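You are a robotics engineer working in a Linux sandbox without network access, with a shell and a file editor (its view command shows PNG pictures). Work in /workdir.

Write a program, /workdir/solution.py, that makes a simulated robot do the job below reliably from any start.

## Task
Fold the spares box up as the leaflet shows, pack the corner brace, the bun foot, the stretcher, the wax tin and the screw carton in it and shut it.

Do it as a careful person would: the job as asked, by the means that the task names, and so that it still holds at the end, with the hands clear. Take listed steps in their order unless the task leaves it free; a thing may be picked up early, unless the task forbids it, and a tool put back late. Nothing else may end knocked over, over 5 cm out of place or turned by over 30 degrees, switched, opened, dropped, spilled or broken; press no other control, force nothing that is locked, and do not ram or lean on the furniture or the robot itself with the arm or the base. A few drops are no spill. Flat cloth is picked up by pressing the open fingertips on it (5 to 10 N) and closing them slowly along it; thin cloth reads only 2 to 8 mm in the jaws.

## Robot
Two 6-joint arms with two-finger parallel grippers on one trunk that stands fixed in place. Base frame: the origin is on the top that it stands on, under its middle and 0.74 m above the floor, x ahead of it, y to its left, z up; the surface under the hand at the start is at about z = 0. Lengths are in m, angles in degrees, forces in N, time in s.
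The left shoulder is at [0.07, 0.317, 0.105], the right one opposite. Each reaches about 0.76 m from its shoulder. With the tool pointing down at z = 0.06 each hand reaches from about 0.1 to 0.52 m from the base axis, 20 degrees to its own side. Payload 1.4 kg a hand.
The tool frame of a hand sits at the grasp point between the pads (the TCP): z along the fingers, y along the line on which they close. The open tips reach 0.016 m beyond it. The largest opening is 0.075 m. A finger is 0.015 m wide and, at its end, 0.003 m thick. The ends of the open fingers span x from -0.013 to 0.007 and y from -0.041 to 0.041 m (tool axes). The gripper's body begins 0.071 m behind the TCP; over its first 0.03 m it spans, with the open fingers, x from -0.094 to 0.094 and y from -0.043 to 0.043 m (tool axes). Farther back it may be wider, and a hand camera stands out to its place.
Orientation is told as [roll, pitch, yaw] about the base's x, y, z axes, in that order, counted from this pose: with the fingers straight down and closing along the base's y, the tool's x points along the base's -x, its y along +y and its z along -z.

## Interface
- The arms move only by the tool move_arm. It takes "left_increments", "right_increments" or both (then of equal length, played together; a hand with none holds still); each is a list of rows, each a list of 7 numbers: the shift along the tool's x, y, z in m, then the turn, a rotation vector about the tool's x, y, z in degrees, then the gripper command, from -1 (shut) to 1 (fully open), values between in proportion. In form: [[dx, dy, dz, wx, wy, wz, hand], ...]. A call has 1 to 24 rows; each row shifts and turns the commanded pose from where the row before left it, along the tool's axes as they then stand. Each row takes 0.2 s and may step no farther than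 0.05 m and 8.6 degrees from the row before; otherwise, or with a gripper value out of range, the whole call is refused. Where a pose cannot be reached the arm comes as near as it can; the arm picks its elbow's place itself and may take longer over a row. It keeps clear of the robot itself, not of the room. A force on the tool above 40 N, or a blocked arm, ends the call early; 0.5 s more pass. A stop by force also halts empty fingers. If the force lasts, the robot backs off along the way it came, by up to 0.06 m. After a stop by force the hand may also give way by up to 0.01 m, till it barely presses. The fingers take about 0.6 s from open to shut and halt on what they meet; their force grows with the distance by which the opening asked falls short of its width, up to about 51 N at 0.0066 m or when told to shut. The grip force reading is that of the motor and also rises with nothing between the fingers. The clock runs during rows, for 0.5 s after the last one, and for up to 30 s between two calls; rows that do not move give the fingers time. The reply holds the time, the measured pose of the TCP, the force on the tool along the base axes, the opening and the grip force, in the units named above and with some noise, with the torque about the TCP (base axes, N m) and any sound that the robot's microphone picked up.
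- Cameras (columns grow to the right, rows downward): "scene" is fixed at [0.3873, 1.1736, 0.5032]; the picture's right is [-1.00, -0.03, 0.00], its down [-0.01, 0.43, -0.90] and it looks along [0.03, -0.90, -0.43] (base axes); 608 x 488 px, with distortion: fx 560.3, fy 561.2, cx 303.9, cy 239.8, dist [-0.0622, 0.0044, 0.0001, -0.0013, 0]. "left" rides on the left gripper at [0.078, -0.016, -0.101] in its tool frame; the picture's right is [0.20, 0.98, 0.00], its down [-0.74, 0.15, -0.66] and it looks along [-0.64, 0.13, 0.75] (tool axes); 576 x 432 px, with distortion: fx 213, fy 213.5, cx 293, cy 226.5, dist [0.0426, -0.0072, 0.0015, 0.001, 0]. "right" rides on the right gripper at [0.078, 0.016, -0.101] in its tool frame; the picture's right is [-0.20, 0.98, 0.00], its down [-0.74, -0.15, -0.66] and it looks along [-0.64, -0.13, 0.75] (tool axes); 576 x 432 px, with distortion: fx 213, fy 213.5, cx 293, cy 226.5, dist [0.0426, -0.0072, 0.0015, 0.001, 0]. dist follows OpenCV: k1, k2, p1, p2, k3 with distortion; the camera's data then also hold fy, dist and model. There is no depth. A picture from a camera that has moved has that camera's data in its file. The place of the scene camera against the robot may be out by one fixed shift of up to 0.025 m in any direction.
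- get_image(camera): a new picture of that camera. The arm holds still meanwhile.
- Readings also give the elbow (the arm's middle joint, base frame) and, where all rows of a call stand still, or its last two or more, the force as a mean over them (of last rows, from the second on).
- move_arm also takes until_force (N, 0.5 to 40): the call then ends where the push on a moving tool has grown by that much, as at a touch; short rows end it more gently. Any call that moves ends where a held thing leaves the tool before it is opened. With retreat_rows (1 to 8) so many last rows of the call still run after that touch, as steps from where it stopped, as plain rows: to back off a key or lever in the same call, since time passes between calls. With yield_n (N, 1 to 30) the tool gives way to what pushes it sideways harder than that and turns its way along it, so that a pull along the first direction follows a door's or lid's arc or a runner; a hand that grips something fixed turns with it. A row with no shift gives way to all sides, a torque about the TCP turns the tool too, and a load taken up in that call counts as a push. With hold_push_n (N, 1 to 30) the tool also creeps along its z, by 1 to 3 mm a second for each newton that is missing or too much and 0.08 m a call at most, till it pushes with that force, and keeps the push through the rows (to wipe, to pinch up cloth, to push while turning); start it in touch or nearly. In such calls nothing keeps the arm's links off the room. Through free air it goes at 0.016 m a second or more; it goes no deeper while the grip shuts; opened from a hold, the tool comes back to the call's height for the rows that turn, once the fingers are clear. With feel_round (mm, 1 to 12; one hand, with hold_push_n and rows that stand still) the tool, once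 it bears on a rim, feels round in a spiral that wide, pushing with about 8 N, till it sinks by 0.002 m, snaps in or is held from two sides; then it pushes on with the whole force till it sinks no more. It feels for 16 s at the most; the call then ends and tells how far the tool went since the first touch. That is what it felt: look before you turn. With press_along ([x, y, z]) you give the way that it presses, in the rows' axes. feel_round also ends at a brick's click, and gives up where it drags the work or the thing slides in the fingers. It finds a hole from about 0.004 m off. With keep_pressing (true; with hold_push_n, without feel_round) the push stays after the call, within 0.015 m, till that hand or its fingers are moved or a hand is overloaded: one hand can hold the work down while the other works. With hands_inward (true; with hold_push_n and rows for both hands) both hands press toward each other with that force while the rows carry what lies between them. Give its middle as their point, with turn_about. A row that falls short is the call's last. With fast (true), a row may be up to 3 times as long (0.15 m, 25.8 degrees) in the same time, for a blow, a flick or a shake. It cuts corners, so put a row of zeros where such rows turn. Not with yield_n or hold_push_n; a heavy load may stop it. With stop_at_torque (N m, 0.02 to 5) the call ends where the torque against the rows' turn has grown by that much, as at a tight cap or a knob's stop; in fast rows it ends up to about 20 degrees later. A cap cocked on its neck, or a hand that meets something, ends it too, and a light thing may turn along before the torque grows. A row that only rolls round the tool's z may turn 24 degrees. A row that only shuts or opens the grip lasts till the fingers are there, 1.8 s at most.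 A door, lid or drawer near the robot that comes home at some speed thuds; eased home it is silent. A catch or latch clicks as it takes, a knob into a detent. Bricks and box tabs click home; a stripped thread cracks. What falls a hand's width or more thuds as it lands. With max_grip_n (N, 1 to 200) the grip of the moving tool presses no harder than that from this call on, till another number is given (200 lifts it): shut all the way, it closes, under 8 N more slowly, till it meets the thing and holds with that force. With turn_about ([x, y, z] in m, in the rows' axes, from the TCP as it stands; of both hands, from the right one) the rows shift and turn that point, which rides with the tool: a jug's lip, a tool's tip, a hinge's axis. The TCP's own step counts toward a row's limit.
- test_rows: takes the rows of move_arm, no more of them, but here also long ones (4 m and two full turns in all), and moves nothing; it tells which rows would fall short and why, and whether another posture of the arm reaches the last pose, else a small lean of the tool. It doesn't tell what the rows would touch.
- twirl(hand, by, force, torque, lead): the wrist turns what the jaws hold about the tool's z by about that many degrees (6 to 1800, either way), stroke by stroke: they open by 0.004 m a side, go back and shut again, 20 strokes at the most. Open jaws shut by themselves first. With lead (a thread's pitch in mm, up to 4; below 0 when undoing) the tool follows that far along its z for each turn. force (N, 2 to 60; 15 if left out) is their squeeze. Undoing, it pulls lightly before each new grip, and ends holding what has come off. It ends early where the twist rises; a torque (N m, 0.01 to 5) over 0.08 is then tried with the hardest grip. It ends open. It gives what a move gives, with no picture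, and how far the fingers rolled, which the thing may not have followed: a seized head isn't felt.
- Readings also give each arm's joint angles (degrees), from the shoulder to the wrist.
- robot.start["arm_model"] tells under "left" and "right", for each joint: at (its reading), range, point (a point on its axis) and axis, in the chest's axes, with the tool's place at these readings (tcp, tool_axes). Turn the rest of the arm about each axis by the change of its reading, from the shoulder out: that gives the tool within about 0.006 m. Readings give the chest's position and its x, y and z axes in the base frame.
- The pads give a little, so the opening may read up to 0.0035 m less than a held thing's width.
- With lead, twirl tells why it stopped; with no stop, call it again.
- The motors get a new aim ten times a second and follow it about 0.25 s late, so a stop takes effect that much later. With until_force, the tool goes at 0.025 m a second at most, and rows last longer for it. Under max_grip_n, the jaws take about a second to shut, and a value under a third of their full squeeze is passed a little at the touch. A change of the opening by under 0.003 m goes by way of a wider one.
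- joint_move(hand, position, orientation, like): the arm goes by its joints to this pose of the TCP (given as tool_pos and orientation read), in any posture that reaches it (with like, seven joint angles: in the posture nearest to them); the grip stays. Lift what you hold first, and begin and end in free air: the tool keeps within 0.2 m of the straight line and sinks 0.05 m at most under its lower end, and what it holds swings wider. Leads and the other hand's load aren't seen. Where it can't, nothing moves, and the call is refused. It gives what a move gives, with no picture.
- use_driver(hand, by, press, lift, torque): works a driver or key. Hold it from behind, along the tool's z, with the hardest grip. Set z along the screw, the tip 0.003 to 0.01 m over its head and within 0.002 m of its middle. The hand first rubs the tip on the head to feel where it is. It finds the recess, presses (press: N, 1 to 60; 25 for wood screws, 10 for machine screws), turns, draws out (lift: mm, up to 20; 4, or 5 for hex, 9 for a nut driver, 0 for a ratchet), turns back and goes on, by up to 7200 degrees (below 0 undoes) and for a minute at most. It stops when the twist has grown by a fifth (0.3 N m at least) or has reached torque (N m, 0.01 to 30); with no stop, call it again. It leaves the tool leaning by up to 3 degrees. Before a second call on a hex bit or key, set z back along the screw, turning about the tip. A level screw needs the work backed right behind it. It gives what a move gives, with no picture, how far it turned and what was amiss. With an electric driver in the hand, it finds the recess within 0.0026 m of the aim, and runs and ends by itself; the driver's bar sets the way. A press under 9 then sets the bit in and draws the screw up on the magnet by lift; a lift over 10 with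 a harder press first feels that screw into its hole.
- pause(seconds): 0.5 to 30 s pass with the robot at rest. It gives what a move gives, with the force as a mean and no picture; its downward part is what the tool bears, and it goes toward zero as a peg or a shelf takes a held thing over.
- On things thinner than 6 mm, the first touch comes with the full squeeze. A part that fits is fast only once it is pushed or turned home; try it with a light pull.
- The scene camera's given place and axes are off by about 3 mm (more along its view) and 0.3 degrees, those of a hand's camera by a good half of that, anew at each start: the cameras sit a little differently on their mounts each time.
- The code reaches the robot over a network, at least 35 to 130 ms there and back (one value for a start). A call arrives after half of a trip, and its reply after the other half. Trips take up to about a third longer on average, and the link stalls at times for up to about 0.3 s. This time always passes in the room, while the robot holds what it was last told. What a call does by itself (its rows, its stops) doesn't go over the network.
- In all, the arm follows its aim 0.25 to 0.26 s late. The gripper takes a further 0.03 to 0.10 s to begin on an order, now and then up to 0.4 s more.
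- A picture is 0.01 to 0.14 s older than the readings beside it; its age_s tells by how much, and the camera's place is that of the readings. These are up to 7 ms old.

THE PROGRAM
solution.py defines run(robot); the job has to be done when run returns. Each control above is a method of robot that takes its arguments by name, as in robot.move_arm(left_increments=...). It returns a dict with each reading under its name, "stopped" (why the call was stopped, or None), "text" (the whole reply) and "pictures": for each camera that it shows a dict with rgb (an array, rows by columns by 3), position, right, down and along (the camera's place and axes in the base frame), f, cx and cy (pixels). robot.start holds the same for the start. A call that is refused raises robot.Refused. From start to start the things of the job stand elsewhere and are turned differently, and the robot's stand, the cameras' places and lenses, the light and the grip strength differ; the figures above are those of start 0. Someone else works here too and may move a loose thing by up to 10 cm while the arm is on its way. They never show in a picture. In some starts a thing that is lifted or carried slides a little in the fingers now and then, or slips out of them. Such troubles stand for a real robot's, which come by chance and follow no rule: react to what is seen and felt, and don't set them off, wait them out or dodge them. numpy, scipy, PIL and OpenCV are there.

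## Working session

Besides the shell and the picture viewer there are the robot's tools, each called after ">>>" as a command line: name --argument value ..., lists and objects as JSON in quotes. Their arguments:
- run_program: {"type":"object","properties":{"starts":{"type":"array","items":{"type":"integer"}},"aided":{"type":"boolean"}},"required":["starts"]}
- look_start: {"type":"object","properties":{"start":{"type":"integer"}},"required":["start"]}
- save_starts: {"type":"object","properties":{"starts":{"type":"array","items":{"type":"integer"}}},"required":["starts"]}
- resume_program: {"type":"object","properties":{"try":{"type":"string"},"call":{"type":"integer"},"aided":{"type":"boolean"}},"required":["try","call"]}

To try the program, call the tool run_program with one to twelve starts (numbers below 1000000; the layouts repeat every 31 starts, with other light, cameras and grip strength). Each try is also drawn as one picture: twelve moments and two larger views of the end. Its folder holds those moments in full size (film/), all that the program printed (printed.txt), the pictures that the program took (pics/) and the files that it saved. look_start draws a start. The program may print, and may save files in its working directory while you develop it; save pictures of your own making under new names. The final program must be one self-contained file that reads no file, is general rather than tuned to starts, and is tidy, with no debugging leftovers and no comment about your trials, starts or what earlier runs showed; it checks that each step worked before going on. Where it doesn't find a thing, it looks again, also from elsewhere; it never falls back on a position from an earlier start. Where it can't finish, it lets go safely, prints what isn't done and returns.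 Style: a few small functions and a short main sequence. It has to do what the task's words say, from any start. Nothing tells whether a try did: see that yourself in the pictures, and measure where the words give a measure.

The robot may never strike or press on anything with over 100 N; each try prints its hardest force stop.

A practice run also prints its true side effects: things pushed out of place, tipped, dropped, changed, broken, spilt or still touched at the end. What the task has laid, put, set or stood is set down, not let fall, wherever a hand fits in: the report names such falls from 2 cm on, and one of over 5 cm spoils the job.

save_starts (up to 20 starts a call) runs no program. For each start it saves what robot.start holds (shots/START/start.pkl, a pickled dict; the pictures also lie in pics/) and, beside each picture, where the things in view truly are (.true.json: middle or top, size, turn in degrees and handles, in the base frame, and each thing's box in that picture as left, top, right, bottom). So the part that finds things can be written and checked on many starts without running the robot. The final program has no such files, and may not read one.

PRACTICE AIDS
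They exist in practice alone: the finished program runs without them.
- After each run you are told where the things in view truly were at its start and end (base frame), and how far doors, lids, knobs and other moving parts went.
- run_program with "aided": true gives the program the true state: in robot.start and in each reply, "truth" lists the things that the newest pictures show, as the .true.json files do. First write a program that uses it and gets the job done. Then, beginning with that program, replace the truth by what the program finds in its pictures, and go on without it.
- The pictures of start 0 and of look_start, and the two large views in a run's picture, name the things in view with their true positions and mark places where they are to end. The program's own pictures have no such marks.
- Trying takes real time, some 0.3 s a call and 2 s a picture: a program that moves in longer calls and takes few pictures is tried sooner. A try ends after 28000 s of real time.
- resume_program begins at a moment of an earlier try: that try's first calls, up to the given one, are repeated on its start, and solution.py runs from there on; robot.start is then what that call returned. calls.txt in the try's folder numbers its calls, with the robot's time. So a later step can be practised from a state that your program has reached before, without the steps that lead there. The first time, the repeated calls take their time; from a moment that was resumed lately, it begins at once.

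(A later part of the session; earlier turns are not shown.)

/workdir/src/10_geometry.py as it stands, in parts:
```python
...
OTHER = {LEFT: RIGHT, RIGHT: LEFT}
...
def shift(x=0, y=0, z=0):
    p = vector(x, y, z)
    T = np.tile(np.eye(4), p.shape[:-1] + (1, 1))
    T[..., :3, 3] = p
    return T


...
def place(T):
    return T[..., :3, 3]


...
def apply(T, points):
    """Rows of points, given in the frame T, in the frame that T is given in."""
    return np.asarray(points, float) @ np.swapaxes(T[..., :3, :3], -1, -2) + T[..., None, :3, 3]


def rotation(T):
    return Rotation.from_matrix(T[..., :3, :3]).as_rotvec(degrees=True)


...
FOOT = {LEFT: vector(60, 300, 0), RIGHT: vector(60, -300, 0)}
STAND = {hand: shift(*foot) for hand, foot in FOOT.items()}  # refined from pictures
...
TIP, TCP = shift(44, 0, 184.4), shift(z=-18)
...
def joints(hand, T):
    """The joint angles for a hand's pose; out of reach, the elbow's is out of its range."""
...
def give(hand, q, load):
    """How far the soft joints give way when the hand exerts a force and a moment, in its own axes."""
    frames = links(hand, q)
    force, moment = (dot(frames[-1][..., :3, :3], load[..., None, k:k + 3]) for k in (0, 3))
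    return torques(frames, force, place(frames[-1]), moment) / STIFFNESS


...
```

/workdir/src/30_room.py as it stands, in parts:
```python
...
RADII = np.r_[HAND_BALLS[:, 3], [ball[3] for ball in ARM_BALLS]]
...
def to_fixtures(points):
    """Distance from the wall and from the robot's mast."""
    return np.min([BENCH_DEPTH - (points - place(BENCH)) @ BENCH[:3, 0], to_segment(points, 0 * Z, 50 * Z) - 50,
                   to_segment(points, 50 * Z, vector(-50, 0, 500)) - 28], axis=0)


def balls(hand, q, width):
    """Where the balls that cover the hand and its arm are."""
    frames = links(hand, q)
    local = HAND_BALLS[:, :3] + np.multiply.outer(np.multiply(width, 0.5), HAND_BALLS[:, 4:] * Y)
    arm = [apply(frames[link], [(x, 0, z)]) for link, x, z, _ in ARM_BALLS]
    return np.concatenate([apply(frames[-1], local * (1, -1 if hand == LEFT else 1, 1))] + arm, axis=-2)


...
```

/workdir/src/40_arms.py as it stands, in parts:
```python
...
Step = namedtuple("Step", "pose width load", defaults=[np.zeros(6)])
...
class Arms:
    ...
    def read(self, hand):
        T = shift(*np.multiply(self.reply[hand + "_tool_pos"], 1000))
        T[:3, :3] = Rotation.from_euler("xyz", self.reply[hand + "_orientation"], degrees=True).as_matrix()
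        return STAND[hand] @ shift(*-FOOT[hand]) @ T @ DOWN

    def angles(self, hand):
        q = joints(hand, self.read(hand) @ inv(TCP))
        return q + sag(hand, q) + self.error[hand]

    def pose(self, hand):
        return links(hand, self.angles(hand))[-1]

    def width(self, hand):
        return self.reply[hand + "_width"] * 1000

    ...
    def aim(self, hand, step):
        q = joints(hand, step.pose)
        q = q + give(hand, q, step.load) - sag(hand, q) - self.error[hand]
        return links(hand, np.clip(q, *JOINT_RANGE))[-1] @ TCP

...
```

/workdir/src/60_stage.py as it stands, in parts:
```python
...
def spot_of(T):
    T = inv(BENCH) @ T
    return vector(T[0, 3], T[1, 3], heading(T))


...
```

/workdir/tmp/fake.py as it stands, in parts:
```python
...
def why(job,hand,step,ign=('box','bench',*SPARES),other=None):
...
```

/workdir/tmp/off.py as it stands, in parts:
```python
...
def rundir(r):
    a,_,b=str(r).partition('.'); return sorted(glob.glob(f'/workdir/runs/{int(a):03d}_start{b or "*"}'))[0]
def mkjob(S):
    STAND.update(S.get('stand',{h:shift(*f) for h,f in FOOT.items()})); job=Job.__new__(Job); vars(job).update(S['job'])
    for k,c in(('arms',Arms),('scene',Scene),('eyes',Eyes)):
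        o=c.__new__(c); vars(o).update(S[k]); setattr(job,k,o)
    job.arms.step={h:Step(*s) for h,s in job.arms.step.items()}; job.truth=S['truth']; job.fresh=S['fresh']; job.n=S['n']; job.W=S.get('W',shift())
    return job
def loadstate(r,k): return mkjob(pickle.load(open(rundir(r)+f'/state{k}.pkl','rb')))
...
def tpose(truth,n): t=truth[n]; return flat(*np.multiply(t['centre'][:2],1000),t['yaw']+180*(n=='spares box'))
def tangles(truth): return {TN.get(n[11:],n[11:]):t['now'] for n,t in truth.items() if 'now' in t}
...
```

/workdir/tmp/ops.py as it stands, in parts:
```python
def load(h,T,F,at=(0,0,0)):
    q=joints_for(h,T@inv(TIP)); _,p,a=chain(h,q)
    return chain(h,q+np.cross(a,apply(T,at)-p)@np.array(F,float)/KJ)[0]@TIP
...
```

>>> run_program --starts '[0,5,7]' --aided true

```text
start 0: the program ran to its end; ended at 596 s after 277 calls; force stops 1, the hardest at 40 N; side effects: none; picture: runs/075_start0/film.png
truly, at the start (base frame, m): spares box middle [0.322, 0.347, 0.002], turned 147.0 degrees; corner brace middle [0.435, 0.632, 0.016], turned -178.0 degrees; spares box inside top [0.321, 0.346, 0.003], turned 147.0 degrees; bun foot middle [0.523, 0.565, 0.014], turned -6.0 degrees; stretcher middle [0.657, 0.497, 0.011], turned -155.0 degrees; wax tin middle [0.284, -0.018, 0.011], turned -149.0 degrees; screw carton middle [0.14, -0.204, 0.013], turned -78.0 degrees; spares box right front ear middle [0.275, 0.509, 0.002], turned to -0.0 degrees (shut 90.0, open 0.0); spares box right side middle [0.215, 0.417, 0.002], turned to 0.0 degrees (shut 90.0, open 0.0); spares box right back ear middle [0.156, 0.325, 0.002], turned to 0.0 degrees (shut 90.0, open 0.0); tape measure middle [0.198, -0.071, 0.019], turned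 -49.0 degrees; spares box front wall middle [0.382, 0.439, 0.002], turned to -0.0 degrees (shut 90.0, open 0.0); spares box wall top middle [0.397, 0.463, 0.002], turned to -0.0 degrees (shut 90.0, open 0.0); spares box inner wall middle [0.413, 0.487, 0.002], turned to -0.0 degrees (shut 90.0, open 0.0); spares box back wall middle [0.262, 0.255, 0.002], turned to -0.0 degrees (shut 90.0, open 0.0); spares box right lid wing middle [0.105, 0.229, 0.002], turned to 0.0 degrees (shut 90.0, open 0.0)
truly, at the end (base frame, m): spares box middle [0.398, 0.256, 0.002], turned 119.0 degrees; corner brace middle [0.435, 0.632, 0.016], turned -178.0 degrees; spares box inside top [0.397, 0.255, 0.003], turned 119.0 degrees; bun foot middle [0.523, 0.565, 0.014], turned -6.0 degrees; stretcher middle [0.657, 0.497, 0.011], turned -155.0 degrees; wax tin middle [0.343, 0.012, 0.011], turned 137.0 degrees; screw carton middle [0.14, -0.204, 0.013], turned -78.0 degrees; spares box left back ear middle [0.367, 0.145, 0.034], turned to 89.6 degrees (shut 90.0, open 0.0); spares box lid middle [0.211, 0.152, 0.002], turned to -0.0 degrees (shut 90.0, open 0.0); spares box lid flap middle [0.124, 0.103, 0.002], turned to 0.8 degrees (shut 90.0, open 0.0); spares box left lid wing middle [0.265, 0.048, 0.002], turned to 0.6 degrees (shut 90.0, open 0.0); spares box left side middle [0.451, 0.161, 0.026], turned to 72.7 degrees (shut 90.0, open 0.0); spares box back wall middle [0.302, 0.203, 0.002], turned to 0.0 degrees (shut 90.0, open 0.0); spares box right lid wing middle [0.151, 0.252, 0.002], turned to 0.7 degrees (shut 90.0, open 0.0); tape measure middle [0.198, -0.071, 0.019], turned -49.0 degrees; spares box left front ear middle [0.514, 0.227, 0.034], turned to 77.9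 degrees (shut 90.0, open 0.0)
truly, parts that move: spares box right front ear turns from 90 (shut) to 0 (open) degrees: -0 at the start, -0.1 to 136.6 on the way, 76.5 at the end; spares box right side turns from 90 (shut) to 0 (open) degrees: 0 at the start, 0 to 122.8 on the way, 61.7 at the end; spares box right back ear turns from 90 (shut) to 0 (open) degrees: 0 at the start, 0 to 0.9 on the way, 0.9 at the end; spares box front wall turns from 90 (shut) to 0 (open) degrees: -0 at the start, -0 to 0.7 on the way, 0.6 at the end; spares box wall top turns from 90 (shut) to 0 (open) degrees: -0 at the start, -0.1 to -0 on the way, -0.1 at the end; spares box inner wall turns from 90 (shut) to 0 (open) degrees: -0 at the start, -0 to -0 on the way, -0 at the end; spares box back wall turns from 90 (shut) to 0 (open) degrees: -0 at the start, -2.7 to 3.1 on the way, 0 at the end; spares box right lid wing turns from 90 (shut) to 0 (open) degrees: 0 at the start, 0 to 0.7 on the way, 0.7 at the end
|0@0 |1@61 (left,0,0,180) <box 86 err[0. 4.] 2.2 s0.53> LS=67/67.4 Trying again: the left side stands at only 67 degrees.
(left,0,0,180) LS=72/72.3 |2@109 <wax tin 112 err[-0. -3.] 0 s0.52 t0> <wax tin 114 err[-3. -1.] 0 s0.52 t0> pick WT:r s0 l0 w50 Trying again: it slipped from the fingers.
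CARRY[193. 199.   7.]->[187. 198.   7.] |3@135 (left,0,0,0) RS=71/66.7 Trying again: the right side stands at only 67 degrees.
(left,0,0,0) !171 ['stopped in row 3 (left hand): the force on the tool passed its limit at 40 N (the readings are from after the ']
Trying again: the left arm was stopped: stopped in row 3 (left hand): the force on the tool passed its limit at 40 N (the readings are from after the stop); the commanded pose is now the measured one.
(left,0,0,0) RS=72/70.9 |4@194 ((30,-245),25,0,-90) LFE=80/78.3 |5@210 ((30,-245),0,0,90) RFE=78/77.3 |6@221 ((30,-245),25,-12,-90) <box 232 err[-20.  -6.] 6.2 s0.21> LBE=74/74.7 Trying again: the left back ear stands at only 74 degrees.
((30,-245),0,0,-90) LBE=91/89.6 |7@254 ((60,-265,35),25,0,90) !255 ['right hand out of reach, approached as far as the arm can: row 9 (row 9: the arm would meet the other arm; sho']
Trying again: the right arm was stopped: out of reach.
!261 ['right hand out of reach, approached as far as the arm can: row 1 (row 1: the arm would meet the other arm; sho']
Trying again: the right arm was stopped: out of reach.
!265 ['right hand out of reach, approached as far as the arm can: row 1 (row 1: the arm would meet the other arm; sho']
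Trying again: the right arm was stopped: out of reach.
!269 ['right hand out of reach, approached as far as the arm can: row 1 (row 1: the arm would meet the other arm; sho']
Trying again: the right arm was stopped: out of reach.
!273 ['right hand out of reach, approached as far as the arm can: row 1 (row 1: the arm would meet the other arm; sho']
Trying again: the right arm was stopped: out of reach.
!277 ['right hand out of reach, approached as far as the arm can: row 1 (row 1: the arm would meet the other arm; sho']
FAILED turn the right back ear in the right arm was stopped: out of reach

start 5: the program ran to its end; ended at 880 s after 424 calls; force stops 0; side effects: spares lid is still touched; picture: runs/075_start5/film.png
truly, at the start (base frame, m): spares box middle [0.321, 0.313, 0.002], turned 120.0 degrees; corner brace middle [0.631, 0.477, 0.016], turned 44.0 degrees; spares box inside top [0.319, 0.312, 0.003], turned 120.0 degrees; bun foot middle [0.488, 0.634, 0.014], turned -130.0 degrees; stretcher middle [0.572, 0.569, 0.011], turned 3.0 degrees; wax tin middle [0.384, -0.161, 0.011], turned 164.0 degrees; screw carton middle [0.275, 0.039, 0.013], turned 22.0 degrees; spares box right side middle [0.258, 0.423, 0.002], turned to 0.0 degrees (shut 90.0, open 0.0); spares box right back ear middle [0.163, 0.369, 0.002], turned to 0.0 degrees (shut 90.0, open 0.0); spares box right front ear middle [0.353, 0.478, 0.002], turned to -0.0 degrees (shut 90.0, open 0.0); tape measure middle [0.198, -0.071, 0.019], turned -49.0 degrees; spares box right lid wing middle [0.074, 0.306, 0.002], turned to 0.0 degrees (shut 90.0, open 0.0); spares box back wall middle [0.226, 0.259, 0.002], turned to -0.0 degrees (shut 90.0, open 0.0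); spares box front wall middle [0.416, 0.368, 0.002], turned to -0.0 degrees (shut 90.0, open 0.0); spares box wall top middle [0.441, 0.382, 0.002], turned to -0.0 degrees (shut 90.0, open 0.0); spares box lid middle [0.135, 0.207, 0.002], turned to 0.0 degrees (shut 90.0, open 0.0)
truly, at the end (base frame, m): spares box middle [0.358, 0.242, 0.002], turned 121.0 degrees; corner brace middle [0.631, 0.477, 0.016], turned 44.0 degrees; spares box inside top [0.356, 0.241, 0.003], turned 121.0 degrees; bun foot middle [0.488, 0.634, 0.014], turned -130.0 degrees; stretcher middle [0.572, 0.569, 0.011], turned 3.0 degrees; wax tin middle [0.384, -0.161, 0.011], turned 164.0 degrees; screw carton middle [0.33, -0.063, 0.013], turned 131.0 degrees; spares box right back ear middle [0.204, 0.287, 0.022], turned to -0.9 degrees (shut 90.0, open 0.0); spares box lid middle [0.174, 0.133, 0.001], turned to 0.0 degrees (shut 90.0, open 0.0); spares box lid flap middle [0.088, 0.082, 0.002], turned to 0.8 degrees (shut 90.0, open 0.0); spares box left lid wing middle [0.23, 0.031, 0.002], turned to 0.7 degrees (shut 90.0, open 0.0); spares box back wall middle [0.263, 0.186, 0.002], turned to -0.0 degrees (shut 90.0, open 0.0); spares box right lid wing middle [0.111, 0.232, 0.002], turned to 0.7 degrees (shut 90.0, open 0.0); spares box right side middle [0.298, 0.342, 0.023], turned to 54.8 degrees (shut 90.0, open 0.0); tape measure middle [0.198, -0.071, 0.019], turned -49.0 degrees; spares box left back ear middle [0.33, 0.131, 0.034], turned to 89.6 degrees (shut 90.0, open 0.0)
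truly, parts that move: spares box right side turns from 90 (shut) to 0 (open) degrees: 0 at the start, 0 to 123.5 on the way, 54.8 at the end; spares box right back ear turns from 90 (shut) to 0 (open) degrees: 0 at the start, -6.1 to 1.4 on the way, -0.9 at the end; spares box right front ear turns from 90 (shut) to 0 (open) degrees: -0 at the start, -1 to 135 on the way, 75.4 at the end; spares box right lid wing turns from 90 (shut) to 0 (open) degrees: 0 at the start, 0 to 0.9 on the way, 0.7 at the end; spares box back wall turns from 90 (shut) to 0 (open) degrees: -0 at the start, -3.6 to 3.4 on the way, -0 at the end; spares box front wall turns from 90 (shut) to 0 (open) degrees: -0 at the start, -0.2 to 0.9 on the way, 0.6 at the end; spares box wall top turns from 90 (shut) to 0 (open) degrees: -0 at the start, -0.2 to -0 on the way, -0.1 at the end; spares box lid turns from 90 (shut) to 0 (open) degrees: 0 at the start, -0.1 to 7.7 on the way, 0 at the end
|0@0 |1@64 (left,0,0,180) LS=62/66.6 Trying again: the left side stands at only 67 degrees.
(left,0,0,180) LS=68/73.5 |2@186 pick SC:l s0 l0 w40 CARRY[195. 195.   7.]->[182. 189.   6.] |3@213 (left,0,0,0) RS=68/69.1 |4@240 ((30,-245),25,0,-90) LFE=80/79.0 |5@256 ((30,-245),0,0,90) RFE=78/76.4 |6@267 ((30,-245),25,-12,-90) <box 278 err[-14.  -8.] 4.5 s0.24> LBE=76/75.4 Trying again: the left back ear stands at only 76 degrees.
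((30,-245),0,0,-90) !291 ["right hand out of reach, approached as far as the arm can: row 9 (row 9: the arm would meet the robot's body; "]
Trying again: the right arm was stopped: out of reach.
!296 ['right hand out of reach, approached as far as the arm can: row 18 (row 18: joint 4 at its end (1 is at the sho']
Trying again: the right arm was stopped: out of reach.
((30,-245),0,0,-90) LBE=88/89.7 |7@319 ((30,-245),25,0,90) Trying again: the fingers missed the card.
((30,-245),25,0,90) Trying again: the fingers missed the card.
((30,-245),25,0,90) Trying again: the fingers missed the card.
((30,-245),25,0,90) Trying again: the fingers missed the card.
((30,-245),25,0,90) Trying again: the fingers missed the card.
((30,-245),25,0,90) FAILED turn the right back ear in the fingers missed the card

start 7: the program ran to its end; ended at 313 s after 147 calls; force stops 1, the hardest at 40 N; side effects: spares left side is still touched; picture: runs/075_start7/film.png
truly, at the start (base frame, m): spares box middle [0.272, 0.232, 0.002], turned 137.0 degrees; corner brace middle [0.436, 0.483, 0.016], turned -46.0 degrees; spares box inside top [0.27, 0.231, 0.003], turned 137.0 degrees; bun foot middle [0.519, 0.321, 0.014], turned -175.0 degrees; stretcher middle [0.592, 0.538, 0.011], turned -115.0 degrees; wax tin middle [0.362, -0.236, 0.011], turned 0.0 degrees; screw carton middle [0.283, -0.177, 0.013], turned -105.0 degrees; spares box right front ear middle [0.253, 0.399, 0.002], turned to -0.0 degrees (shut 90.0, open 0.0); tape measure middle [0.128, -0.141, 0.019], turned -49.0 degrees; spares box left lid wing middle [0.209, -0.007, 0.002], turned to 0.0 degrees (shut 90.0, open 0.0); spares box right side middle [0.178, 0.319, 0.002], turned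 to 0.0 degrees (shut 90.0, open 0.0); leaflet middle [0.513, 0.01, 0.133], turned -135.0 degrees; spares box inner wall middle [0.385, 0.354, 0.002], turned to -0.0 degrees (shut 90.0, open 0.0); spares box wall top middle [0.366, 0.334, 0.002], turned to -0.0 degrees (shut 90.0, open 0.0); spares box left back ear middle [0.29, 0.066, 0.002], turned to 0.0 degrees (shut 90.0, open 0.0); spares box front wall middle [0.346, 0.312, 0.002], turned to -0.0 degrees (shut 90.0, open 0.0)
truly, at the end (base frame, m): spares box middle [0.214, 0.271, 0.002], turned 139.0 degrees; corner brace middle [0.436, 0.483, 0.016], turned -46.0 degrees; spares box inside top [0.213, 0.27, 0.003], turned 139.0 degrees; bun foot middle [0.519, 0.321, 0.014], turned -175.0 degrees; stretcher middle [0.592, 0.538, 0.011], turned -115.0 degrees; wax tin middle [0.362, -0.236, 0.011], turned 0.0 degrees; screw carton middle [0.283, -0.177, 0.013], turned -105.0 degrees; spares box left side middle [0.308, 0.189, 0.012], turned to 24.4 degrees (shut 90.0, open 0.0); spares box left back ear middle [0.236, 0.107, 0.012], turned to 0.6 degrees (shut 90.0, open 0.0); spares box left front ear middle [0.38, 0.271, 0.012], turned to 0.3 degrees (shut 90.0, open 0.0); spares box back wall middle [0.142, 0.188, 0.002], turned to 0.0 degrees (shut 90.0, open 0.0); spares box front wall middle [0.286, 0.353, 0.002], turned to 0.3 degrees (shut 90.0, open 0.0); spares box wall top middle [0.305, 0.375, 0.002], turned to -0.1 degrees (shut 90.0, open 0.0); spares box inner wall middle [0.324, 0.397, 0.002], turned to -0.0 degrees (shut 90.0, open 0.0); spares box left lid wing middle [0.158, 0.03, 0.002], turned to 0.4 degrees (shut 90.0, open 0.0); spares box lid middle [0.073, 0.11, 0.002], turned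 to -0.0 degrees (shut 90.0, open 0.0)
truly, parts that move: spares box right front ear turns from 90 (shut) to 0 (open) degrees: -0 at the start, -0 to -0 on the way, -0 at the end; spares box left lid wing turns from 90 (shut) to 0 (open) degrees: 0 at the start, 0 to 0.4 on the way, 0.4 at the end; spares box right side turns from 90 (shut) to 0 (open) degrees: 0 at the start, 0 to 0.1 on the way, 0.1 at the end; spares box inner wall turns from 90 (shut) to 0 (open) degrees: -0 at the start, -0 to -0 on the way, -0 at the end; spares box wall top turns from 90 (shut) to 0 (open) degrees: -0 at the start, -0.1 to -0 on the way, -0.1 at the end; spares box left back ear turns from 90 (shut) to 0 (open) degrees: 0 at the start, 0 to 0.9 on the way, 0.6 at the end; spares box front wall turns from 90 (shut) to 0 (open) degrees: -0 at the start, -0 to 0.5 on the way, 0.3 at the end; spares box back wall turns from 90 (shut) to 0 (open) degrees: -0 at the start, -0 to 0.3 on the way, 0 at the end
|0@0 |1@64 (left,0,0,0) !73 ['stopped in row 17 (left hand): the arm was blocked (hand on something outside); the commanded pose is now the ']
Trying again: the left arm was stopped: stopped in row 17 (left hand): the arm was blocked (hand on something outside); the commanded pose is now the measured one.
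(left,0,0,0) !86 ['stopped in row 17 (left hand): the arm was blocked (hand on something outside); the commanded pose is now the ']
Trying again: the left arm was stopped: stopped in row 17 (left hand): the arm was blocked (hand on something outside); the commanded pose is now the measured one.
(left,0,0,0) !99 ['stopped in row 17 (left hand): the arm was blocked (hand on something outside); the commanded pose is now the ']
Trying again: the left arm was stopped: stopped in row 17 (left hand): the arm was blocked (hand on something outside); the commanded pose is now the measured one.
(left,0,0,0) !112 ["left hand out of reach, approached as far as the arm can: row 6 (row 6: the arm would meet the robot's body; s", 'stopped in row 7 (left hand): the arm was blocked (hand on something outside); the commanded pose is now the m']
Trying again: the left arm was stopped: stopped in row 7 (left hand): the arm was blocked (hand on something outside); the commanded pose is now the measured one.
(left,0,0,0) !125 ["left hand out of reach, approached as far as the arm can: row 6 (row 6: the arm would meet the robot's body; s", 'stopped in row 7 (left hand): the arm was blocked (hand on something outside); the commanded pose is now the m']
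Trying again: the left arm was stopped: stopped in row 7 (left hand): the arm was blocked (hand on something outside); the commanded pose is now the measured one.
(left,0,0,180) !147 ['stopped in row 3 (left hand): the force on the tool passed its limit at 40 N (the readings are from after the ']
FAILED raise the left side the left arm was stopped: stopped in row 3 (left hand): the force on the tool passed its limit at 40 N (the readings are from after the stop); the commanded pose is now the measured one
```

```bash
cd /workdir && cat > tmp/lg.py <<'E'
"lg.py RUN a b [crease..]: calls in the true box frame"
exec(open('/workdir/tmp/off.py').read())
np.set_printoptions(precision=0)
r=sys.argv[1]; L,err=pickle.load(open(rundir(r)+'/log.pkl','rb')); j=mkjob(pickle.load(open(sorted(glob.glob(rundir(r)+'/state*'),key=lambda f:int(f.split('state')[1][:-4]))[-1],'rb'))); a=j.arms; TR={}
f=lambda x:' '.join('%d'%round(v) for v in np.ravel(x))
for n,st,step,rep,hs in L:
    TR.update({t['name']:t for t in rep.get('truth',[])})
    if not int(sys.argv[2])<=n<=int(sys.argv[3]): continue
    a.reply=rep; h=hs[0]; B=j.W@tpose(TR,'spares box'); T=inv(B)@a.pose(h); S=inv(B)@step[h][0]; A=tangles({t['name']:t for t in rep.get('truth',[])})
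    print(n,'/'.join(st[-2:]),h[0],'cmd',f(place(S)),'is',f(place(T)),'drot',f(rotation(inv(S)@T)),'w',f([step[h][1],a.width(h)]),'F',f(np.array(rep[h+'_contact_force'])@B[:3,:3]),'box',f(spot_of(B)),*[A.get(c) for c in sys.argv[4:] if c[0]!='-'],*(['q',f(a.angles(h))] if '-q' in sys.argv else []))
    if '-t' in sys.argv: print(*[l for l in rep['text'].split('\n') if 'reach' in l])
E
python3 tmp/lg.py 75.7 65 86 'left side' -q; python3 tmp/lg.py 75.0 62 86 'left side';  python3 tmp/lg.py 75.0 167 172 'right side'
```

```text
65 park/travel r cmd 280 -287 288 is 280 -288 288 drot 0 0 0 w 0 0 F 1 0 -1 box 180 111 7 None q 32 -20 85 75 0 0
66 approach/travel l cmd 128 0 72 is 58 135 116 drot -10 -1 -50 w 61 61 F 1 1 0 box 180 111 7 0.0 q -8 12 90 74 1 74
67 approach/travel l cmd 128 0 72 is 127 2 74 drot 0 0 0 w 61 61 F 0 0 0 box 180 111 7 0.0 q -34 17 93 75 0 98
69 erect l cmd 128 -2 11 is 127 0 13 drot 0 0 0 w 61 61 F 1 0 0 box 180 111 7 0.0 q -35 20 104 62 0 98
70 erect l cmd 120 -2 0 is 121 -2 0 drot 0 0 0 w 61 61 F 1 0 3 box 180 111 7 0.0 q -35 19 107 59 0 98
71 erect l cmd 120 -2 -3 is 124 -4 -3 drot 0 0 0 w 61 61 F -2 0 25 box 180 111 7 0.0 q -35 18 110 55 -1 98
72 erect/lever l cmd 122 -2 -2 is 120 -3 -4 drot 1 -1 0 w 45 59 F 4 0 22 box 180 111 7 0.3 q -35 18 110 55 -1 98
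73 erect/lever l cmd 118 -1 16 is 124 1 18 drot -1 1 0 w 45 45 F 0 0 0 box 178 110 7 8.3 q -30 -14 151 7 -7 100
74 let_go l cmd 124 1 18 is 120 0 16 drot 1 0 0 w 45 44 F 1 0 2 box 178 109 7 8.3 q -30 -15 151 9 -7 99
75 let_go r cmd 283 -287 288 is 283 -287 288 drot 0 0 0 w 0 0 F 0 0 0 box 178 109 7 8.3 q 32 -20 85 75 0 0
76 let_go/set_jaws l cmd 124 1 18 is 125 0 21 drot -1 0 0 w 58 58 F 1 0 2 box 178 109 7 8.3 q -30 -15 152 7 -7 100
77 let_go l cmd 124 1 90 is 114 -2 76 drot 4 -1 -1 w 58 59 F -1 1 -1 box 173 107 7 8.3 q -30 -21 138 32 -8 99
78 look_at/travel l cmd 9 -48 116 is 1 -49 112 drot 4 1 0 w 0 0 F -1 0 0 box 173 107 7 8.3 q -42 -13 115 77 0 50
80 approach/travel l cmd 128 -1 72 is 117 -3 62 drot 4 -2 0 w 61 62 F 0 0 0 box 173 107 7 8.3 q -34 18 96 76 -1 98
82 erect l cmd 130 -3 11 is 118 -8 6 drot 3 -2 0 w 61 62 F 2 1 4 box 173 107 7 1.0 q -35 20 106 63 -1 97
83 erect l cmd 122 -3 0 is 115 -6 3 drot 1 -1 0 w 61 62 F 0 -2 11 box 173 107 7 1.0 q -35 18 109 60 0 97
84 erect l cmd 122 -3 -3 is 114 -8 -5 drot 1 -1 -1 w 61 61 F -5 -1 28 box 173 107 7 1.0 q -35 16 113 56 -1 97
85 erect/lever l cmd 124 -3 -2 is 120 -9 -6 drot 1 -1 -1 w 45 45 F -1 0 27 box 173 107 7 1.0 q -35 16 113 54 -2 97
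86 erect/lever l cmd 126 -1 12 is 125 -5 13 drot 0 -1 0 w 31 30 F 1 1 1 box 159 105 6 6.2 q -31 -19 154 10 -8 100
62 park/travel r cmd 241 -460 290 is 241 -459 288 drot 0 0 0 w 0 0 F -1 0 1 box 131 232 16 None
63 approach/travel l cmd 128 0 72 is 127 0 73 drot 0 0 0 w 61 61 F -3 -1 0 box 131 232 16 0.0
64 approach/travel l cmd 128 0 72 is 127 0 73 drot 0 0 0 w 61 61 F 0 0 1 box 131 232 16 0.0
66 erect l cmd 128 0 11 is 128 0 13 drot 0 0 0 w 61 61 F 0 0 0 box 131 232 16 0.0
67 erect l cmd 120 0 0 is 124 1 2 drot 1 -1 0 w 61 61 F 3 0 4 box 131 232 16 0.0
68 erect l cmd 120 0 -3 is 125 2 -2 drot 1 -1 0 w 61 61 F 2 1 25 box 131 232 16 0.1
69 erect/lever l cmd 122 0 -2 is 121 1 -2 drot 0 -1 0 w 45 56 F 4 0 24 box 131 232 16 0.7
70 erect/lever l cmd 117 0 16 is 113 1 12 drot -1 0 0 w 42 41 F 2 1 19 box 129 231 16 4.7
71 erect/lever l cmd 126 0 -2 is 127 1 -1 drot 0 0 0 w 52 52 F 0 0 24 box 130 232 16 4.4
72 erect/lever l cmd 126 0 -2 is 124 1 -2 drot 0 0 0 w 36 52 F 4 1 24 box 130 232 16 4.3
73 erect/lever l cmd 122 0 14 is 118 1 13 drot -1 0 0 w 38 47 F 2 0 20 box 129 231 16 41.5
74 erect/lever l cmd 127 0 -2 is 131 2 0 drot 1 -1 0 w 52 52 F 1 1 24 box 129 231 16 14.4
75 erect/lever l cmd 127 0 -2 is 126 3 -1 drot 0 0 0 w 36 47 F 3 2 24 box 129 231 16 13.8
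76 erect/lever l cmd 120 0 13 is 118 1 13 drot -1 -1 -1 w 33 46 F 2 0 21 box 129 231 16 52.6
77 erect/lever l cmd 126 -2 -2 is 129 1 0 drot 1 -1 0 w 52 52 F 1 1 25 box 131 231 17 22.4
78 erect/lever l cmd 126 -2 -2 is 123 0 -2 drot 0 0 0 w 36 46 F 3 0 23 box 131 231 17 22.5
79 erect/lever l cmd 118 -1 12 is 116 -1 12 drot -1 0 0 w 32 44 F 2 0 22 box 131 231 17 62.1
80 erect/lever l cmd 124 -1 -2 is 128 2 0 drot 1 0 0 w 52 52 F 0 1 25 box 132 231 17 29.2
81 erect/lever l cmd 124 -1 -2 is 119 1 -1 drot -1 -1 0 w 36 36 F 2 -1 24 box 132 231 17 41.9
82 erect l cmd 99 1 0 is 101 4 2 drot -1 -1 -1 w 2 3 F 1 1 18 box 132 231 16 120.8
83 erect l cmd 133 1 -1 is 136 2 2 drot 1 0 0 w 70 70 F -1 0 13 box 132 231 16 67.4
84 erect l cmd 128 1 75 is 128 -2 71 drot 0 0 0 w 70 70 F 1 1 -1 box 132 231 16 67.4
85 look_at/travel l cmd 60 23 47 is 61 23 48 drot 0 0 0 w 0 0 F -1 0 0 box 132 231 16 67.4
167 erect l cmd -121 3 -3 is -131 3 -3 drot -2 0 0 w 61 60 F -4 1 30 box 190 198 6 66.7
168 erect/lever l cmd -123 3 -2 is -123 5 -1 drot 1 0 0 w 45 46 F -6 0 29 box 190 198 6 66.7
169 erect/lever l cmd -111 3 12 is -109 5 10 drot 1 0 -1 w 32 31 F -1 0 21 box 190 198 6 88.0
170 erect/lever l cmd -126 3 -2 is -127 4 -1 drot 0 0 0 w 52 52 F -1 0 26 box 190 198 6 66.7
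171 erect/lever l cmd -126 3 -2 is -121 1 3 drot 2 1 0 w 36 41 F -1 0 1 box 190 198 6 66.6
172 let_go l cmd -119 1 3 is -119 5 1 drot 0 -1 0 w 36 36 F -1 1 0 box 188 198 6 66.5
```

```bash
cd /workdir && sed -n '/^BN=/,$p' tmp/fake.py >> tmp/off.py && cat > tmp/c1.py <<'E'
exec(open('/workdir/tmp/off.py').read())
for r,k,ns in [('75.7',1,[73,74,76,77,112]),('75.0',7,[255,261]),('75.5',7,[291,296])]:
    L,err=pickle.load(open(rundir(r)+'/log.pkl','rb')); j=loadstate(r,k); a=j.arms; print(err,[place(STAND[h])-FOOT[h] for h in FOOT])
    for n,st,step,rep,hs in L:
        if n in ns:
            a.reply=rep; h=hs[0]; o=OTHER[h]; ob=balls(o,a.angles(o),a.width(o))
            print(n,st,rep['time_s'],[l for l in rep['text'].split('\n') if not l.startswith(('left_','right_','chest','time_s'))]); print('  ',rep[h+'_joint angles'],rep[o+'_joint angles'],rep[h+'_torque'],'cmd',joints(h,step[h][0]).round(),why(j,h,Step(*step[h]),other=ob),'| is',why(j,h,Step(a.pose(h),a.width(h)),other=ob))
E
python3 tmp/c1.py
```

```text
{'left': array([-0.15, -0.02,  0.17,  1.67,  1.81,  2.02]), 'right': array([0.1 , 0.1 , 0.1 , 0.7 , 0.51, 6.12])} [array([ 0.86,  1.29, -1.39]), array([ 1.64, -1.59, -0.85])]
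73 ['erect', 'lever'] 161.4 ["left joints allow a turn about the tool's z of: [20.0, -230.0]", 'stops so far: 1', 'stopped in row 17 (left hand): the arm was blocked (hand on something outside); the commanded pose is now the measured one']
   [30.3, -14.6, 0.0, 150.8, 5.2, 81.3, -97.8] [32.0, -20.6, 0.0, 84.7, 74.0, 90.7, -6.2] [-0.03, -0.09, 0.0] cmd [-30. -15. 151.   9.  -8. 100.]  | is 
74 ['let_go'] 163.0 ["left joints allow a turn about the tool's z of: [20.0, -230.0]", 'stops so far: 1']
   [30.4, -15.2, 0.0, 151.0, 6.4, 81.2, -97.4] [32.0, -20.6, 0.0, 84.7, 74.0, 90.7, -6.2] [0.01, -0.05, -0.05] cmd [-30. -14. 151.   7.  -7. 100.]  | is 
76 ['let_go', 'set_jaws'] 165.6 ["left joints allow a turn about the tool's z of: [20.0, -230.0]", 'stops so far: 1']
   [30.2, -15.4, 0.0, 151.0, 5.2, 80.8, -97.5] [32.0, -20.6, 0.0, 84.8, 74.1, 90.6, -6.2] [-0.05, -0.02, -0.01] cmd [-30. -14. 151.   7.  -7. 100.]  | is 
77 ['let_go'] 168.1 ["left joints allow a turn about the tool's z of: [20.0, -230.0]", 'stops so far: 1']
   [29.9, -21.7, 0.0, 137.6, 30.4, 80.2, -97.2] [31.9, -20.6, 0.0, 84.7, 74.1, 90.6, -6.2] [-0.01, -0.04, -0.02] cmd [-30. -23. 138.  30.  -7. 100.]  | is 
112 ['erect', 'lever'] 236.0 ["left hand out of reach, approached as far as the arm can: row 6 (row 6: the arm would meet the robot's body; short by 0.004 m and 1.0 degrees)", "left joints allow a turn about the tool's z of: [10.0, -230.0]", 'stops so far: 4', 'stopped in row 7 (left hand): the arm was blocked (hand on something outside); the commanded pose is now the measured one']
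   [29.9, -27.1, 0.0, 156.7, 14.8, 79.2, -98.9] [32.0, -20.6, 0.0, 84.8, 74.1, 90.6, -6.2] [-0.02, -0.06, 0.03] cmd [-29. -28. 159.  14.  -8. 101.]  | is 
{'left': array([ 0.62,  0.1 ,  0.13, -1.21, -0.9 ,  1.96]), 'right': array([-0.63,  0.45, -0.09, -0.7 ,  3.16,  4.33])} [array([-2.32,  2.91,  0.98]), array([ 1.43, -2.98,  0.93])]
255 ['turn_ear', 'pin', 'unpin'] 569.5 ['right hand out of reach, approached as far as the arm can: row 9 (row 9: the arm would meet the other arm; short by 0.005 m and 0.0 degrees)', "right joints allow a turn about the tool's z of: [100.0, 0.0]", 'stops so far: 1, the hardest at 40 N']
   [74.1, 23.7, 0.0, 88.8, 45.3, 103.0, 19.5] [42.8, 27.6, 0.0, 82.2, 74.1, 103.5, -38.7] [0.03, 0.0, -0.01] cmd [74. 24. 85. 49. -9. 24.] oth:arm0=13 | is 
261 ['let_go'] 576.5 ['right hand out of reach, approached as far as the arm can: row 1 (row 1: the arm would meet the other arm; short by 0.003 m and 0.0 degrees)', "right joints allow a turn about the tool's z of: [100.0, 0.0]", 'stops so far: 1, the hardest at 40 N']
   [74.1, 23.7, 0.0, 88.1, 46.0, 103.0, 19.5] [42.9, 27.3, 0.0, 78.5, 78.2, 103.5, -39.0] [-0.03, -0.01, 0.01] cmd [ 74.  24.  81.  54. -10.  24.] oth:arm0=1 | is 
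{'left': array([-0.05,  0.25,  0.37,  0.63,  0.39,  0.64]), 'right': array([ 0.21, -0.31, -0.26, -2.88, -1.41,  0.  ])} [array([ 9.99, -1.11, -0.33]), array([-9.23,  0.96,  0.93])]
291 ['turn_ear', 'pin'] 570.8 ["right hand out of reach, approached as far as the arm can: row 9 (row 9: the arm would meet the robot's body; short by 0.004 m and 1.0 degrees)", "right joints allow a turn about the tool's z of: [0.0, -100.0]"]
   [76.1, 25.1, 0.0, 99.3, 36.6, 100.6, 27.7] [12.9, 10.5, 0.0, 89.1, 75.4, 88.1, -10.1] [0.02, -0.04, 0.01] cmd [ 76.  25. 100.  33. -12.  28.] env:cam=16 | is env:cam=16
296 ['look_again', 'park', 'travel'] 582.2 ['right hand out of reach, approached as far as the arm can: row 18 (row 18: joint 4 at its end (1 is at the shoulder); short by 0.01 m and 1.0 degrees)', "right joints allow a turn about the tool's z of: [120.0, -130.0]"]
   [41.6, -4.9, 0.0, 72.7, 87.5, 99.5, 3.9] [12.8, 9.5, 0.0, 90.5, 73.7, 88.3, -9.4] [0.04, -0.02, -0.03] cmd [ 32. -20.  85.  75.   0.   0.]  | is j3=9
```

```bash
cd /workdir && python3 tmp/lg.py 75.5 256 290 'right side' 'right front ear' 'left side' 'left back ear' | cut -c1-150; python3 tmp/lg.py 75.5 319 330 'right side' 'right back ear' -q;  python3 tmp/lg.py 75.5 65 186 'left side' | awk '{print $1,$NF}' | tr '\n' ';'
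cat > tmp/c1.py <<'E'
exec(open('/workdir/tmp/off.py').read())
R=[]
for r in ['75.7','75.0','75.5']:
    L,err=pickle.load(open(rundir(r)+'/log.pkl','rb')); j=loadstate(r,1); a=j.arms
    for n,st,step,rep,hs in L:
        a.reply=rep; h=hs[0]; s=Step(*step[h])
        if s.load.any():
            d=inv(a.aim(h,s))@a.read(h); R.append((round(norm(place(d))),round(norm(rotation(d))),r,n,bool(rep['stopped']),give(h,joints(h,s.pose),s.load).round()))
        if (r,n)==('75.5',291):
            for T in(s.pose,a.aim(h,s)@inv(TCP)): c=apply(shift(*FOOT[h])@inv(STAND[h]),balls(h,joints(h,T),0)); print(c[21],(to_fixtures(c)-RADII).min())
for x in sorted(R,key=lambda x:-x[0])[:12]: print(*x)
E
python3 tmp/c1.py
```

```text
257 approach/travel l cmd -100 126 81 is -100 128 77 drot 1 -1 0 w 48 48 F 0 1 0 box 186 185 2 69.0 0.3 None None
259 turn_ear/bend l cmd -104 127 31 is -102 126 29 drot 1 -1 -1 w 48 48 F 0 1 0 box 186 185 2 69.0 0.3 None None
260 bend/set_jaws l cmd -104 126 31 is -105 127 29 drot 1 -1 -1 w 0 2 F -1 0 1 box 187 186 2 87.2 -1.0 None None
261 turn_ear/bend l cmd -72 51 32 is -71 47 29 drot 0 -1 1 w 0 2 F 1 -1 2 box 187 186 2 87.4 135.0 None None
262 turn_ear/bend l cmd -72 51 32 is -71 47 29 drot 0 -1 1 w 0 2 F 1 -1 2 box 187 186 2 87.4 135.0 None None
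263 turn_ear/bend l cmd -60 83 33 is -58 82 30 drot 0 -2 -1 w 0 2 F 1 -1 1 box 187 186 2 87.1 88.9 None None
264 bend/set_jaws l cmd -60 83 33 is -59 83 31 drot -1 -1 -1 w 34 34 F -1 -1 -1 box 187 186 2 69.3 76.4 None None
265 turn_ear/bend l cmd -60 83 83 is -60 85 78 drot -1 -1 -1 w 34 34 F 1 2 1 box 187 186 2 69.3 76.4 None None
266 look_at/travel l cmd -54 84 90 is -52 85 89 drot -1 -2 -1 w 0 0 F -1 0 1 box 187 186 2 69.3 76.4 None None
268 approach/travel l cmd 102 -123 81 is 104 -117 79 drot 1 -2 -1 w 48 48 F 1 1 0 box 187 186 2 None None 73.6 0.1
270 turn_ear/bend l cmd 103 -126 31 is 106 -121 28 drot 1 -1 -1 w 48 48 F 1 1 0 box 187 186 2 None None 73.6 0.1
271 bend/set_jaws l cmd 97 -123 31 is 90 -118 29 drot -2 -1 -1 w 0 2 F -2 0 0 box 197 187 0 None None 85.7 22.2
272 turn_ear/bend l cmd 55 -45 32 is 73 -54 29 drot -4 -6 -10 w 0 3 F 4 -4 4 box 237 206 -13 None None 91.6 136.0
273 turn_ear/bend l cmd 55 -45 32 is 74 -54 29 drot -4 -6 -9 w 0 4 F 4 -3 4 box 237 206 -13 None None 91.3 136.8
274 turn_ear/bend l cmd 34 -94 33 is 63 -90 29 drot 0 -7 0 w 0 2 F 2 -4 1 box 237 206 -13 None None 88.0 75.4
275 bend/set_jaws l cmd 34 -94 33 is 43 -89 33 drot -1 -3 -1 w 34 34 F 0 0 1 box 237 206 -13 None None 73.9 75.4
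276 turn_ear/bend l cmd 34 -94 83 is 35 -91 78 drot -1 -1 -1 w 34 34 F 1 -1 0 box 237 206 -13 65.7 None 73.9 75.4
277 look_at/travel l cmd 88 -107 83 is 89 -104 82 drot -1 -1 -1 w 0 0 F -1 -1 0 box 237 206 -13 None None 73.9 75.4
279 let_go l cmd 89 -104 82 is 90 -100 78 drot -1 0 -1 w 0 0 F -1 0 0 box 237 206 -13 None None 73.9 75.4
280 let_go r cmd 45 -256 -1 is 41 -252 4 drot -1 -1 1 w 0 0 F -1 -2 2 box 237 206 -13 None None 73.9 75.4
281 let_go/set_jaws l cmd 89 -104 82 is 91 -100 79 drot -1 -1 -1 w 14 14 F 1 0 0 box 237 206 -13 None None 73.9 75.4
282 let_go l cmd 90 -100 90 is 91 -98 85 drot -1 0 -1 w 14 14 F 0 0 0 box 237 206 -13 None None 73.9 75.4
283 let_go/set_jaws r cmd 45 -256 -1 is 40 -252 4 drot -1 -1 0 w 14 14 F -1 1 1 box 237 206 -13 None None 73.9 75.4
284 let_go r cmd 40 -252 90 is 40 -253 85 drot 0 0 0 w 14 14 F 2 -1 0 box 237 206 -13 None None 73.9 75.4
285 park/travel r cmd 322 -285 287 is 323 -283 285 drot 0 0 0 w 0 0 F 0 0 0 box 237 206 -13 65.7 None 73.9 75.4
286 look_at/travel l cmd 10 -25 123 is 10 -24 122 drot -1 -2 0 w 0 0 F 1 1 0 box 237 206 -13 65.7 75.7 73.9 75.4
288 approach/travel r cmd 32 -244 70 is 33 -246 72 drot 0 0 0 w 0 0 F 0 -1 0 box 237 206 -13 65.7 None 73.9 75.4
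290 turn_ear/pin r cmd 32 -246 12 is 31 -245 15 drot 0 0 0 w 0 0 F -1 2 0 box 237 206 -13 65.7 None 73.9 75.4
320 approach/travel l cmd -100 -125 81 is -80 -109 100 drot -4 2 -3 w 48 48 F 0 0 0 box 240 190 -11 55.1 1.4 q -28 -39 134 73 -2 94
321 approach/travel l cmd -100 -125 81 is -97 -122 76 drot -2 1 -1 w 48 48 F -1 0 1 box 240 190 -11 55.1 1.4 q -28 -44 140 74 -2 96
323 turn_ear/bend l cmd -99 -126 31 is -95 -122 28 drot -2 1 -1 w 48 48 F 1 -1 1 box 240 190 -11 55.2 -5.1 q -30 -34 147 65 -1 94
324 bend/set_jaws l cmd -99 -126 31 is -96 -122 27 drot -2 1 -1 w 0 0 F 0 0 0 box 240 190 -11 55.2 -0.9 q -30 -34 147 64 -1 94
325 let_go l cmd -96 -122 27 is -93 -118 22 drot -1 1 -1 w 0 0 F 0 1 1 box 240 190 -11 55.2 -0.9 q -31 -34 149 62 0 93
326 let_go r cmd 39 -249 -2 is 34 -245 4 drot 0 -1 1 w 0 0 F 0 -1 2 box 240 190 -11 55.2 -0.9 q 76 20 106 31 -12 26
327 let_go/set_jaws l cmd -96 -122 27 is -92 -118 22 drot -2 1 -1 w 14 14 F -1 1 0 box 240 190 -11 55.2 -0.9 q -30 -34 149 61 0 93
328 let_go l cmd -93 -118 90 is -91 -116 82 drot -1 1 -1 w 14 14 F 0 0 -1 box 240 190 -11 55.2 -0.9 q -31 -36 136 74 0 92
329 let_go/set_jaws r cmd 39 -249 -2 is 35 -245 4 drot -1 -1 1 w 14 14 F -1 0 2 box 240 190 -11 55.2 -0.9 q 76 20 106 31 -12 26
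330 let_go r cmd 35 -245 90 is 36 -246 87 drot 0 0 0 w 14 14 F -2 1 0 box 240 190 -11 55.2 -0.9 q 76 16 92 50 -12 26
65 None;66 0.0;67 0.0;69 0.0;70 0.0;71 0.1;72 0.2;73 13.2;74 13.2;75 13.3;76 52.2;77 19.8;78 19.6;79 59.0;80 27.6;81 33.1;82 90.1;83 92.5;84 50.0;85 50.0;86 119.3;87 66.6;88 66.6;89 66.6;91 66.6;92 66.6;93 66.6;95 66.6;97 66.6;98 66.6;99 66.6;100 66.4;101 96.7;102 66.6;103 66.4;104 103.9;105 66.6;106 66.5;107 123.8;108 123.4;109 123.7;110 123.6;111 123.2;112 123.0;113 122.2;114 122.5;115 123.3;116 123.5;117 122.7;118 122.1;119 122.7;120 123.2;121 122.4;122 122.4;123 122.1;124 123.0;125 122.5;126 122.7;127 123.1;128 123.3;129 122.8;130 122.8;131 122.4;132 122.2;133 121.7;134 122.0;135 122.4;136 122.4;137 122.4;138 122.4;139 122.7;140 122.0;141 122.6;142 122.6;143 122.6;144 122.6;145 122.9;146 123.4;147 123.2;148 123.3;149 123.7;150 123.0;151 123.2;152 123.1;153 122.8;154 123.0;155 123.1;156 122.8;157 122.8;158 122.7;159 123.2;160 123.2;161 123.3;162 123.4;163 123.0;164 123.6;165 123.2;166 122.8;167 122.7;168 122.9;169 123.3;170 122.8;171 123.4;172 123.1;173 123.3;174 123.0;175 123.2;176 122.5;177 122.0;178 122.4;179 122.0;180 122.6;181 107.5;182 125.5;183 73.5;184 73.5;185 73.5;[82.83 35.87 74.1 ] 23.421387662457093
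[ 65.22 -21.72  44.92] -1.2596517974420038
145 29 75.7 73 True [ 0.  4.  5. 18. -1. -3.]
140 29 75.7 86 True [ 0.  4.  6. 19. -1. -3.]
140 23 75.7 125 True [ 0.  3.  6. 18. -1. -3.]
139 28 75.7 99 True [ 0.  4.  6. 19. -1. -3.]
139 27 75.7 112 True [ 0.  3.  6. 19. -1. -3.]
101 19 75.0 243 False [ 0.  7.  5.  8.  2. -0.]
100 19 75.0 198 False [0. 6. 5. 9. 0. 0.]
99 19 75.5 291 False [0. 7. 5. 8. 2. 0.]
95 19 75.5 244 False [0. 6. 5. 9. 1. 0.]
93 19 75.0 76 False [ 0.  4.  4.  9. 11.  3.]
93 19 75.0 79 False [ 0.  4.  4.  9. 11.  3.]
92 18 75.5 339 False [ 0.  6.  5.  8.  2. -0.]
```

```bash
cd /workdir && cat > tmp/c1.py <<'E'
exec(open('/workdir/tmp/off.py').read())
for r in ['75.7','75.0','75.5']:
    L,err=pickle.load(open(rundir(r)+'/log.pkl','rb'))
    for n,st,step,rep,hs in L:
        if 'held thing' in rep['text'] and not 110<n<179: h=hs[0]; print(r,n,st[-2:],rep['time_s'],rep[h+'_width'],rep[h+'_finger_force'],round(step[h][1]),rep['stopped'][:150])
E
python3 tmp/c1.py; python3 tmp/lg.py 75.5 105 110 'left side'; python3 tmp/lg.py 75.5 179 183 'left side'
```

```text
75.5 82 ['erect', 'lever'] 179.8 0.0266 2.4 27 stopped in row 8 (left hand): the held thing left the tool; the commanded pose is now the measured one
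75.5 107 ['erect'] 239.4 0.0034 6.3 2 stopped in row 18 (left hand): the held thing left the tool; the commanded pose is now the measured one
75.5 108 ['erect'] 240.6 0.0034 6.1 2 stopped in row 3 (left hand): the held thing left the tool; the commanded pose is now the measured one
75.5 109 ['erect'] 241.7 0.0034 5.7 2 stopped in row 3 (left hand): the held thing left the tool; the commanded pose is now the measured one
75.5 110 ['erect'] 242.7 0.0034 6.1 2 stopped in row 3 (left hand): the held thing left the tool; the commanded pose is now the measured one
75.5 179 ['erect'] 318.3 0.0034 5.9 2 stopped in row 2 (left hand): the held thing left the tool; the commanded pose is now the measured one
75.5 180 ['erect'] 319.5 0.0034 5.4 2 stopped in row 2 (left hand): the held thing left the tool; the commanded pose is now the measured one
75.5 181 ['erect'] 320.5 0.0165 1.8 2 stopped in row 2 (left hand): the held thing left the tool; the commanded pose is now the measured one
75.5 232 ['erect', 'lever'] 437.0 0.0252 3.4 26 stopped in row 8 (left hand): the held thing left the tool; the commanded pose is now the measured one
105 erect/lever l cmd 116 2 -2 is 115 3 -3 drot 0 -1 0 w 52 52 F 1 0 26 box 172 208 -11 66.6
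106 erect/lever l cmd 116 0 -2 is 107 0 -4 drot -2 -1 0 w 36 36 F 4 0 25 box 172 208 -10 66.5
107 erect l cmd 91 0 0 is 99 2 8 drot 2 0 0 w 2 3 F -1 1 0 box 172 208 -10 123.8
108 erect l cmd 92 -2 0 is 99 1 8 drot 2 0 -1 w 2 3 F 1 2 0 box 170 210 -9 123.4
109 erect l cmd 92 -2 0 is 98 3 8 drot 1 -1 -1 w 2 3 F 1 0 1 box 171 209 -9 123.7
110 erect l cmd 92 -3 0 is 99 2 9 drot 2 -1 -2 w 2 3 F 0 0 0 box 170 208 -8 123.6
179 erect l cmd 97 -10 0 is 100 1 7 drot 0 -2 -1 w 2 3 F 1 1 0 box 167 217 -8 122.0
180 erect l cmd 94 -10 0 is 98 3 8 drot 0 -3 -2 w 2 3 F 0 0 0 box 169 216 -8 122.6
181 erect l cmd 100 -11 0 is 105 2 10 drot 1 -2 -2 w 2 16 F 2 1 0 box 164 218 -8 107.5
182 erect l cmd 98 -12 0 is 97 0 2 drot -1 -3 -1 w 2 2 F 1 1 15 box 166 219 -8 125.5
183 erect l cmd 132 -11 -1 is 132 -1 0 drot 0 -3 0 w 70 70 F 0 0 16 box 166 219 -9 73.5
```

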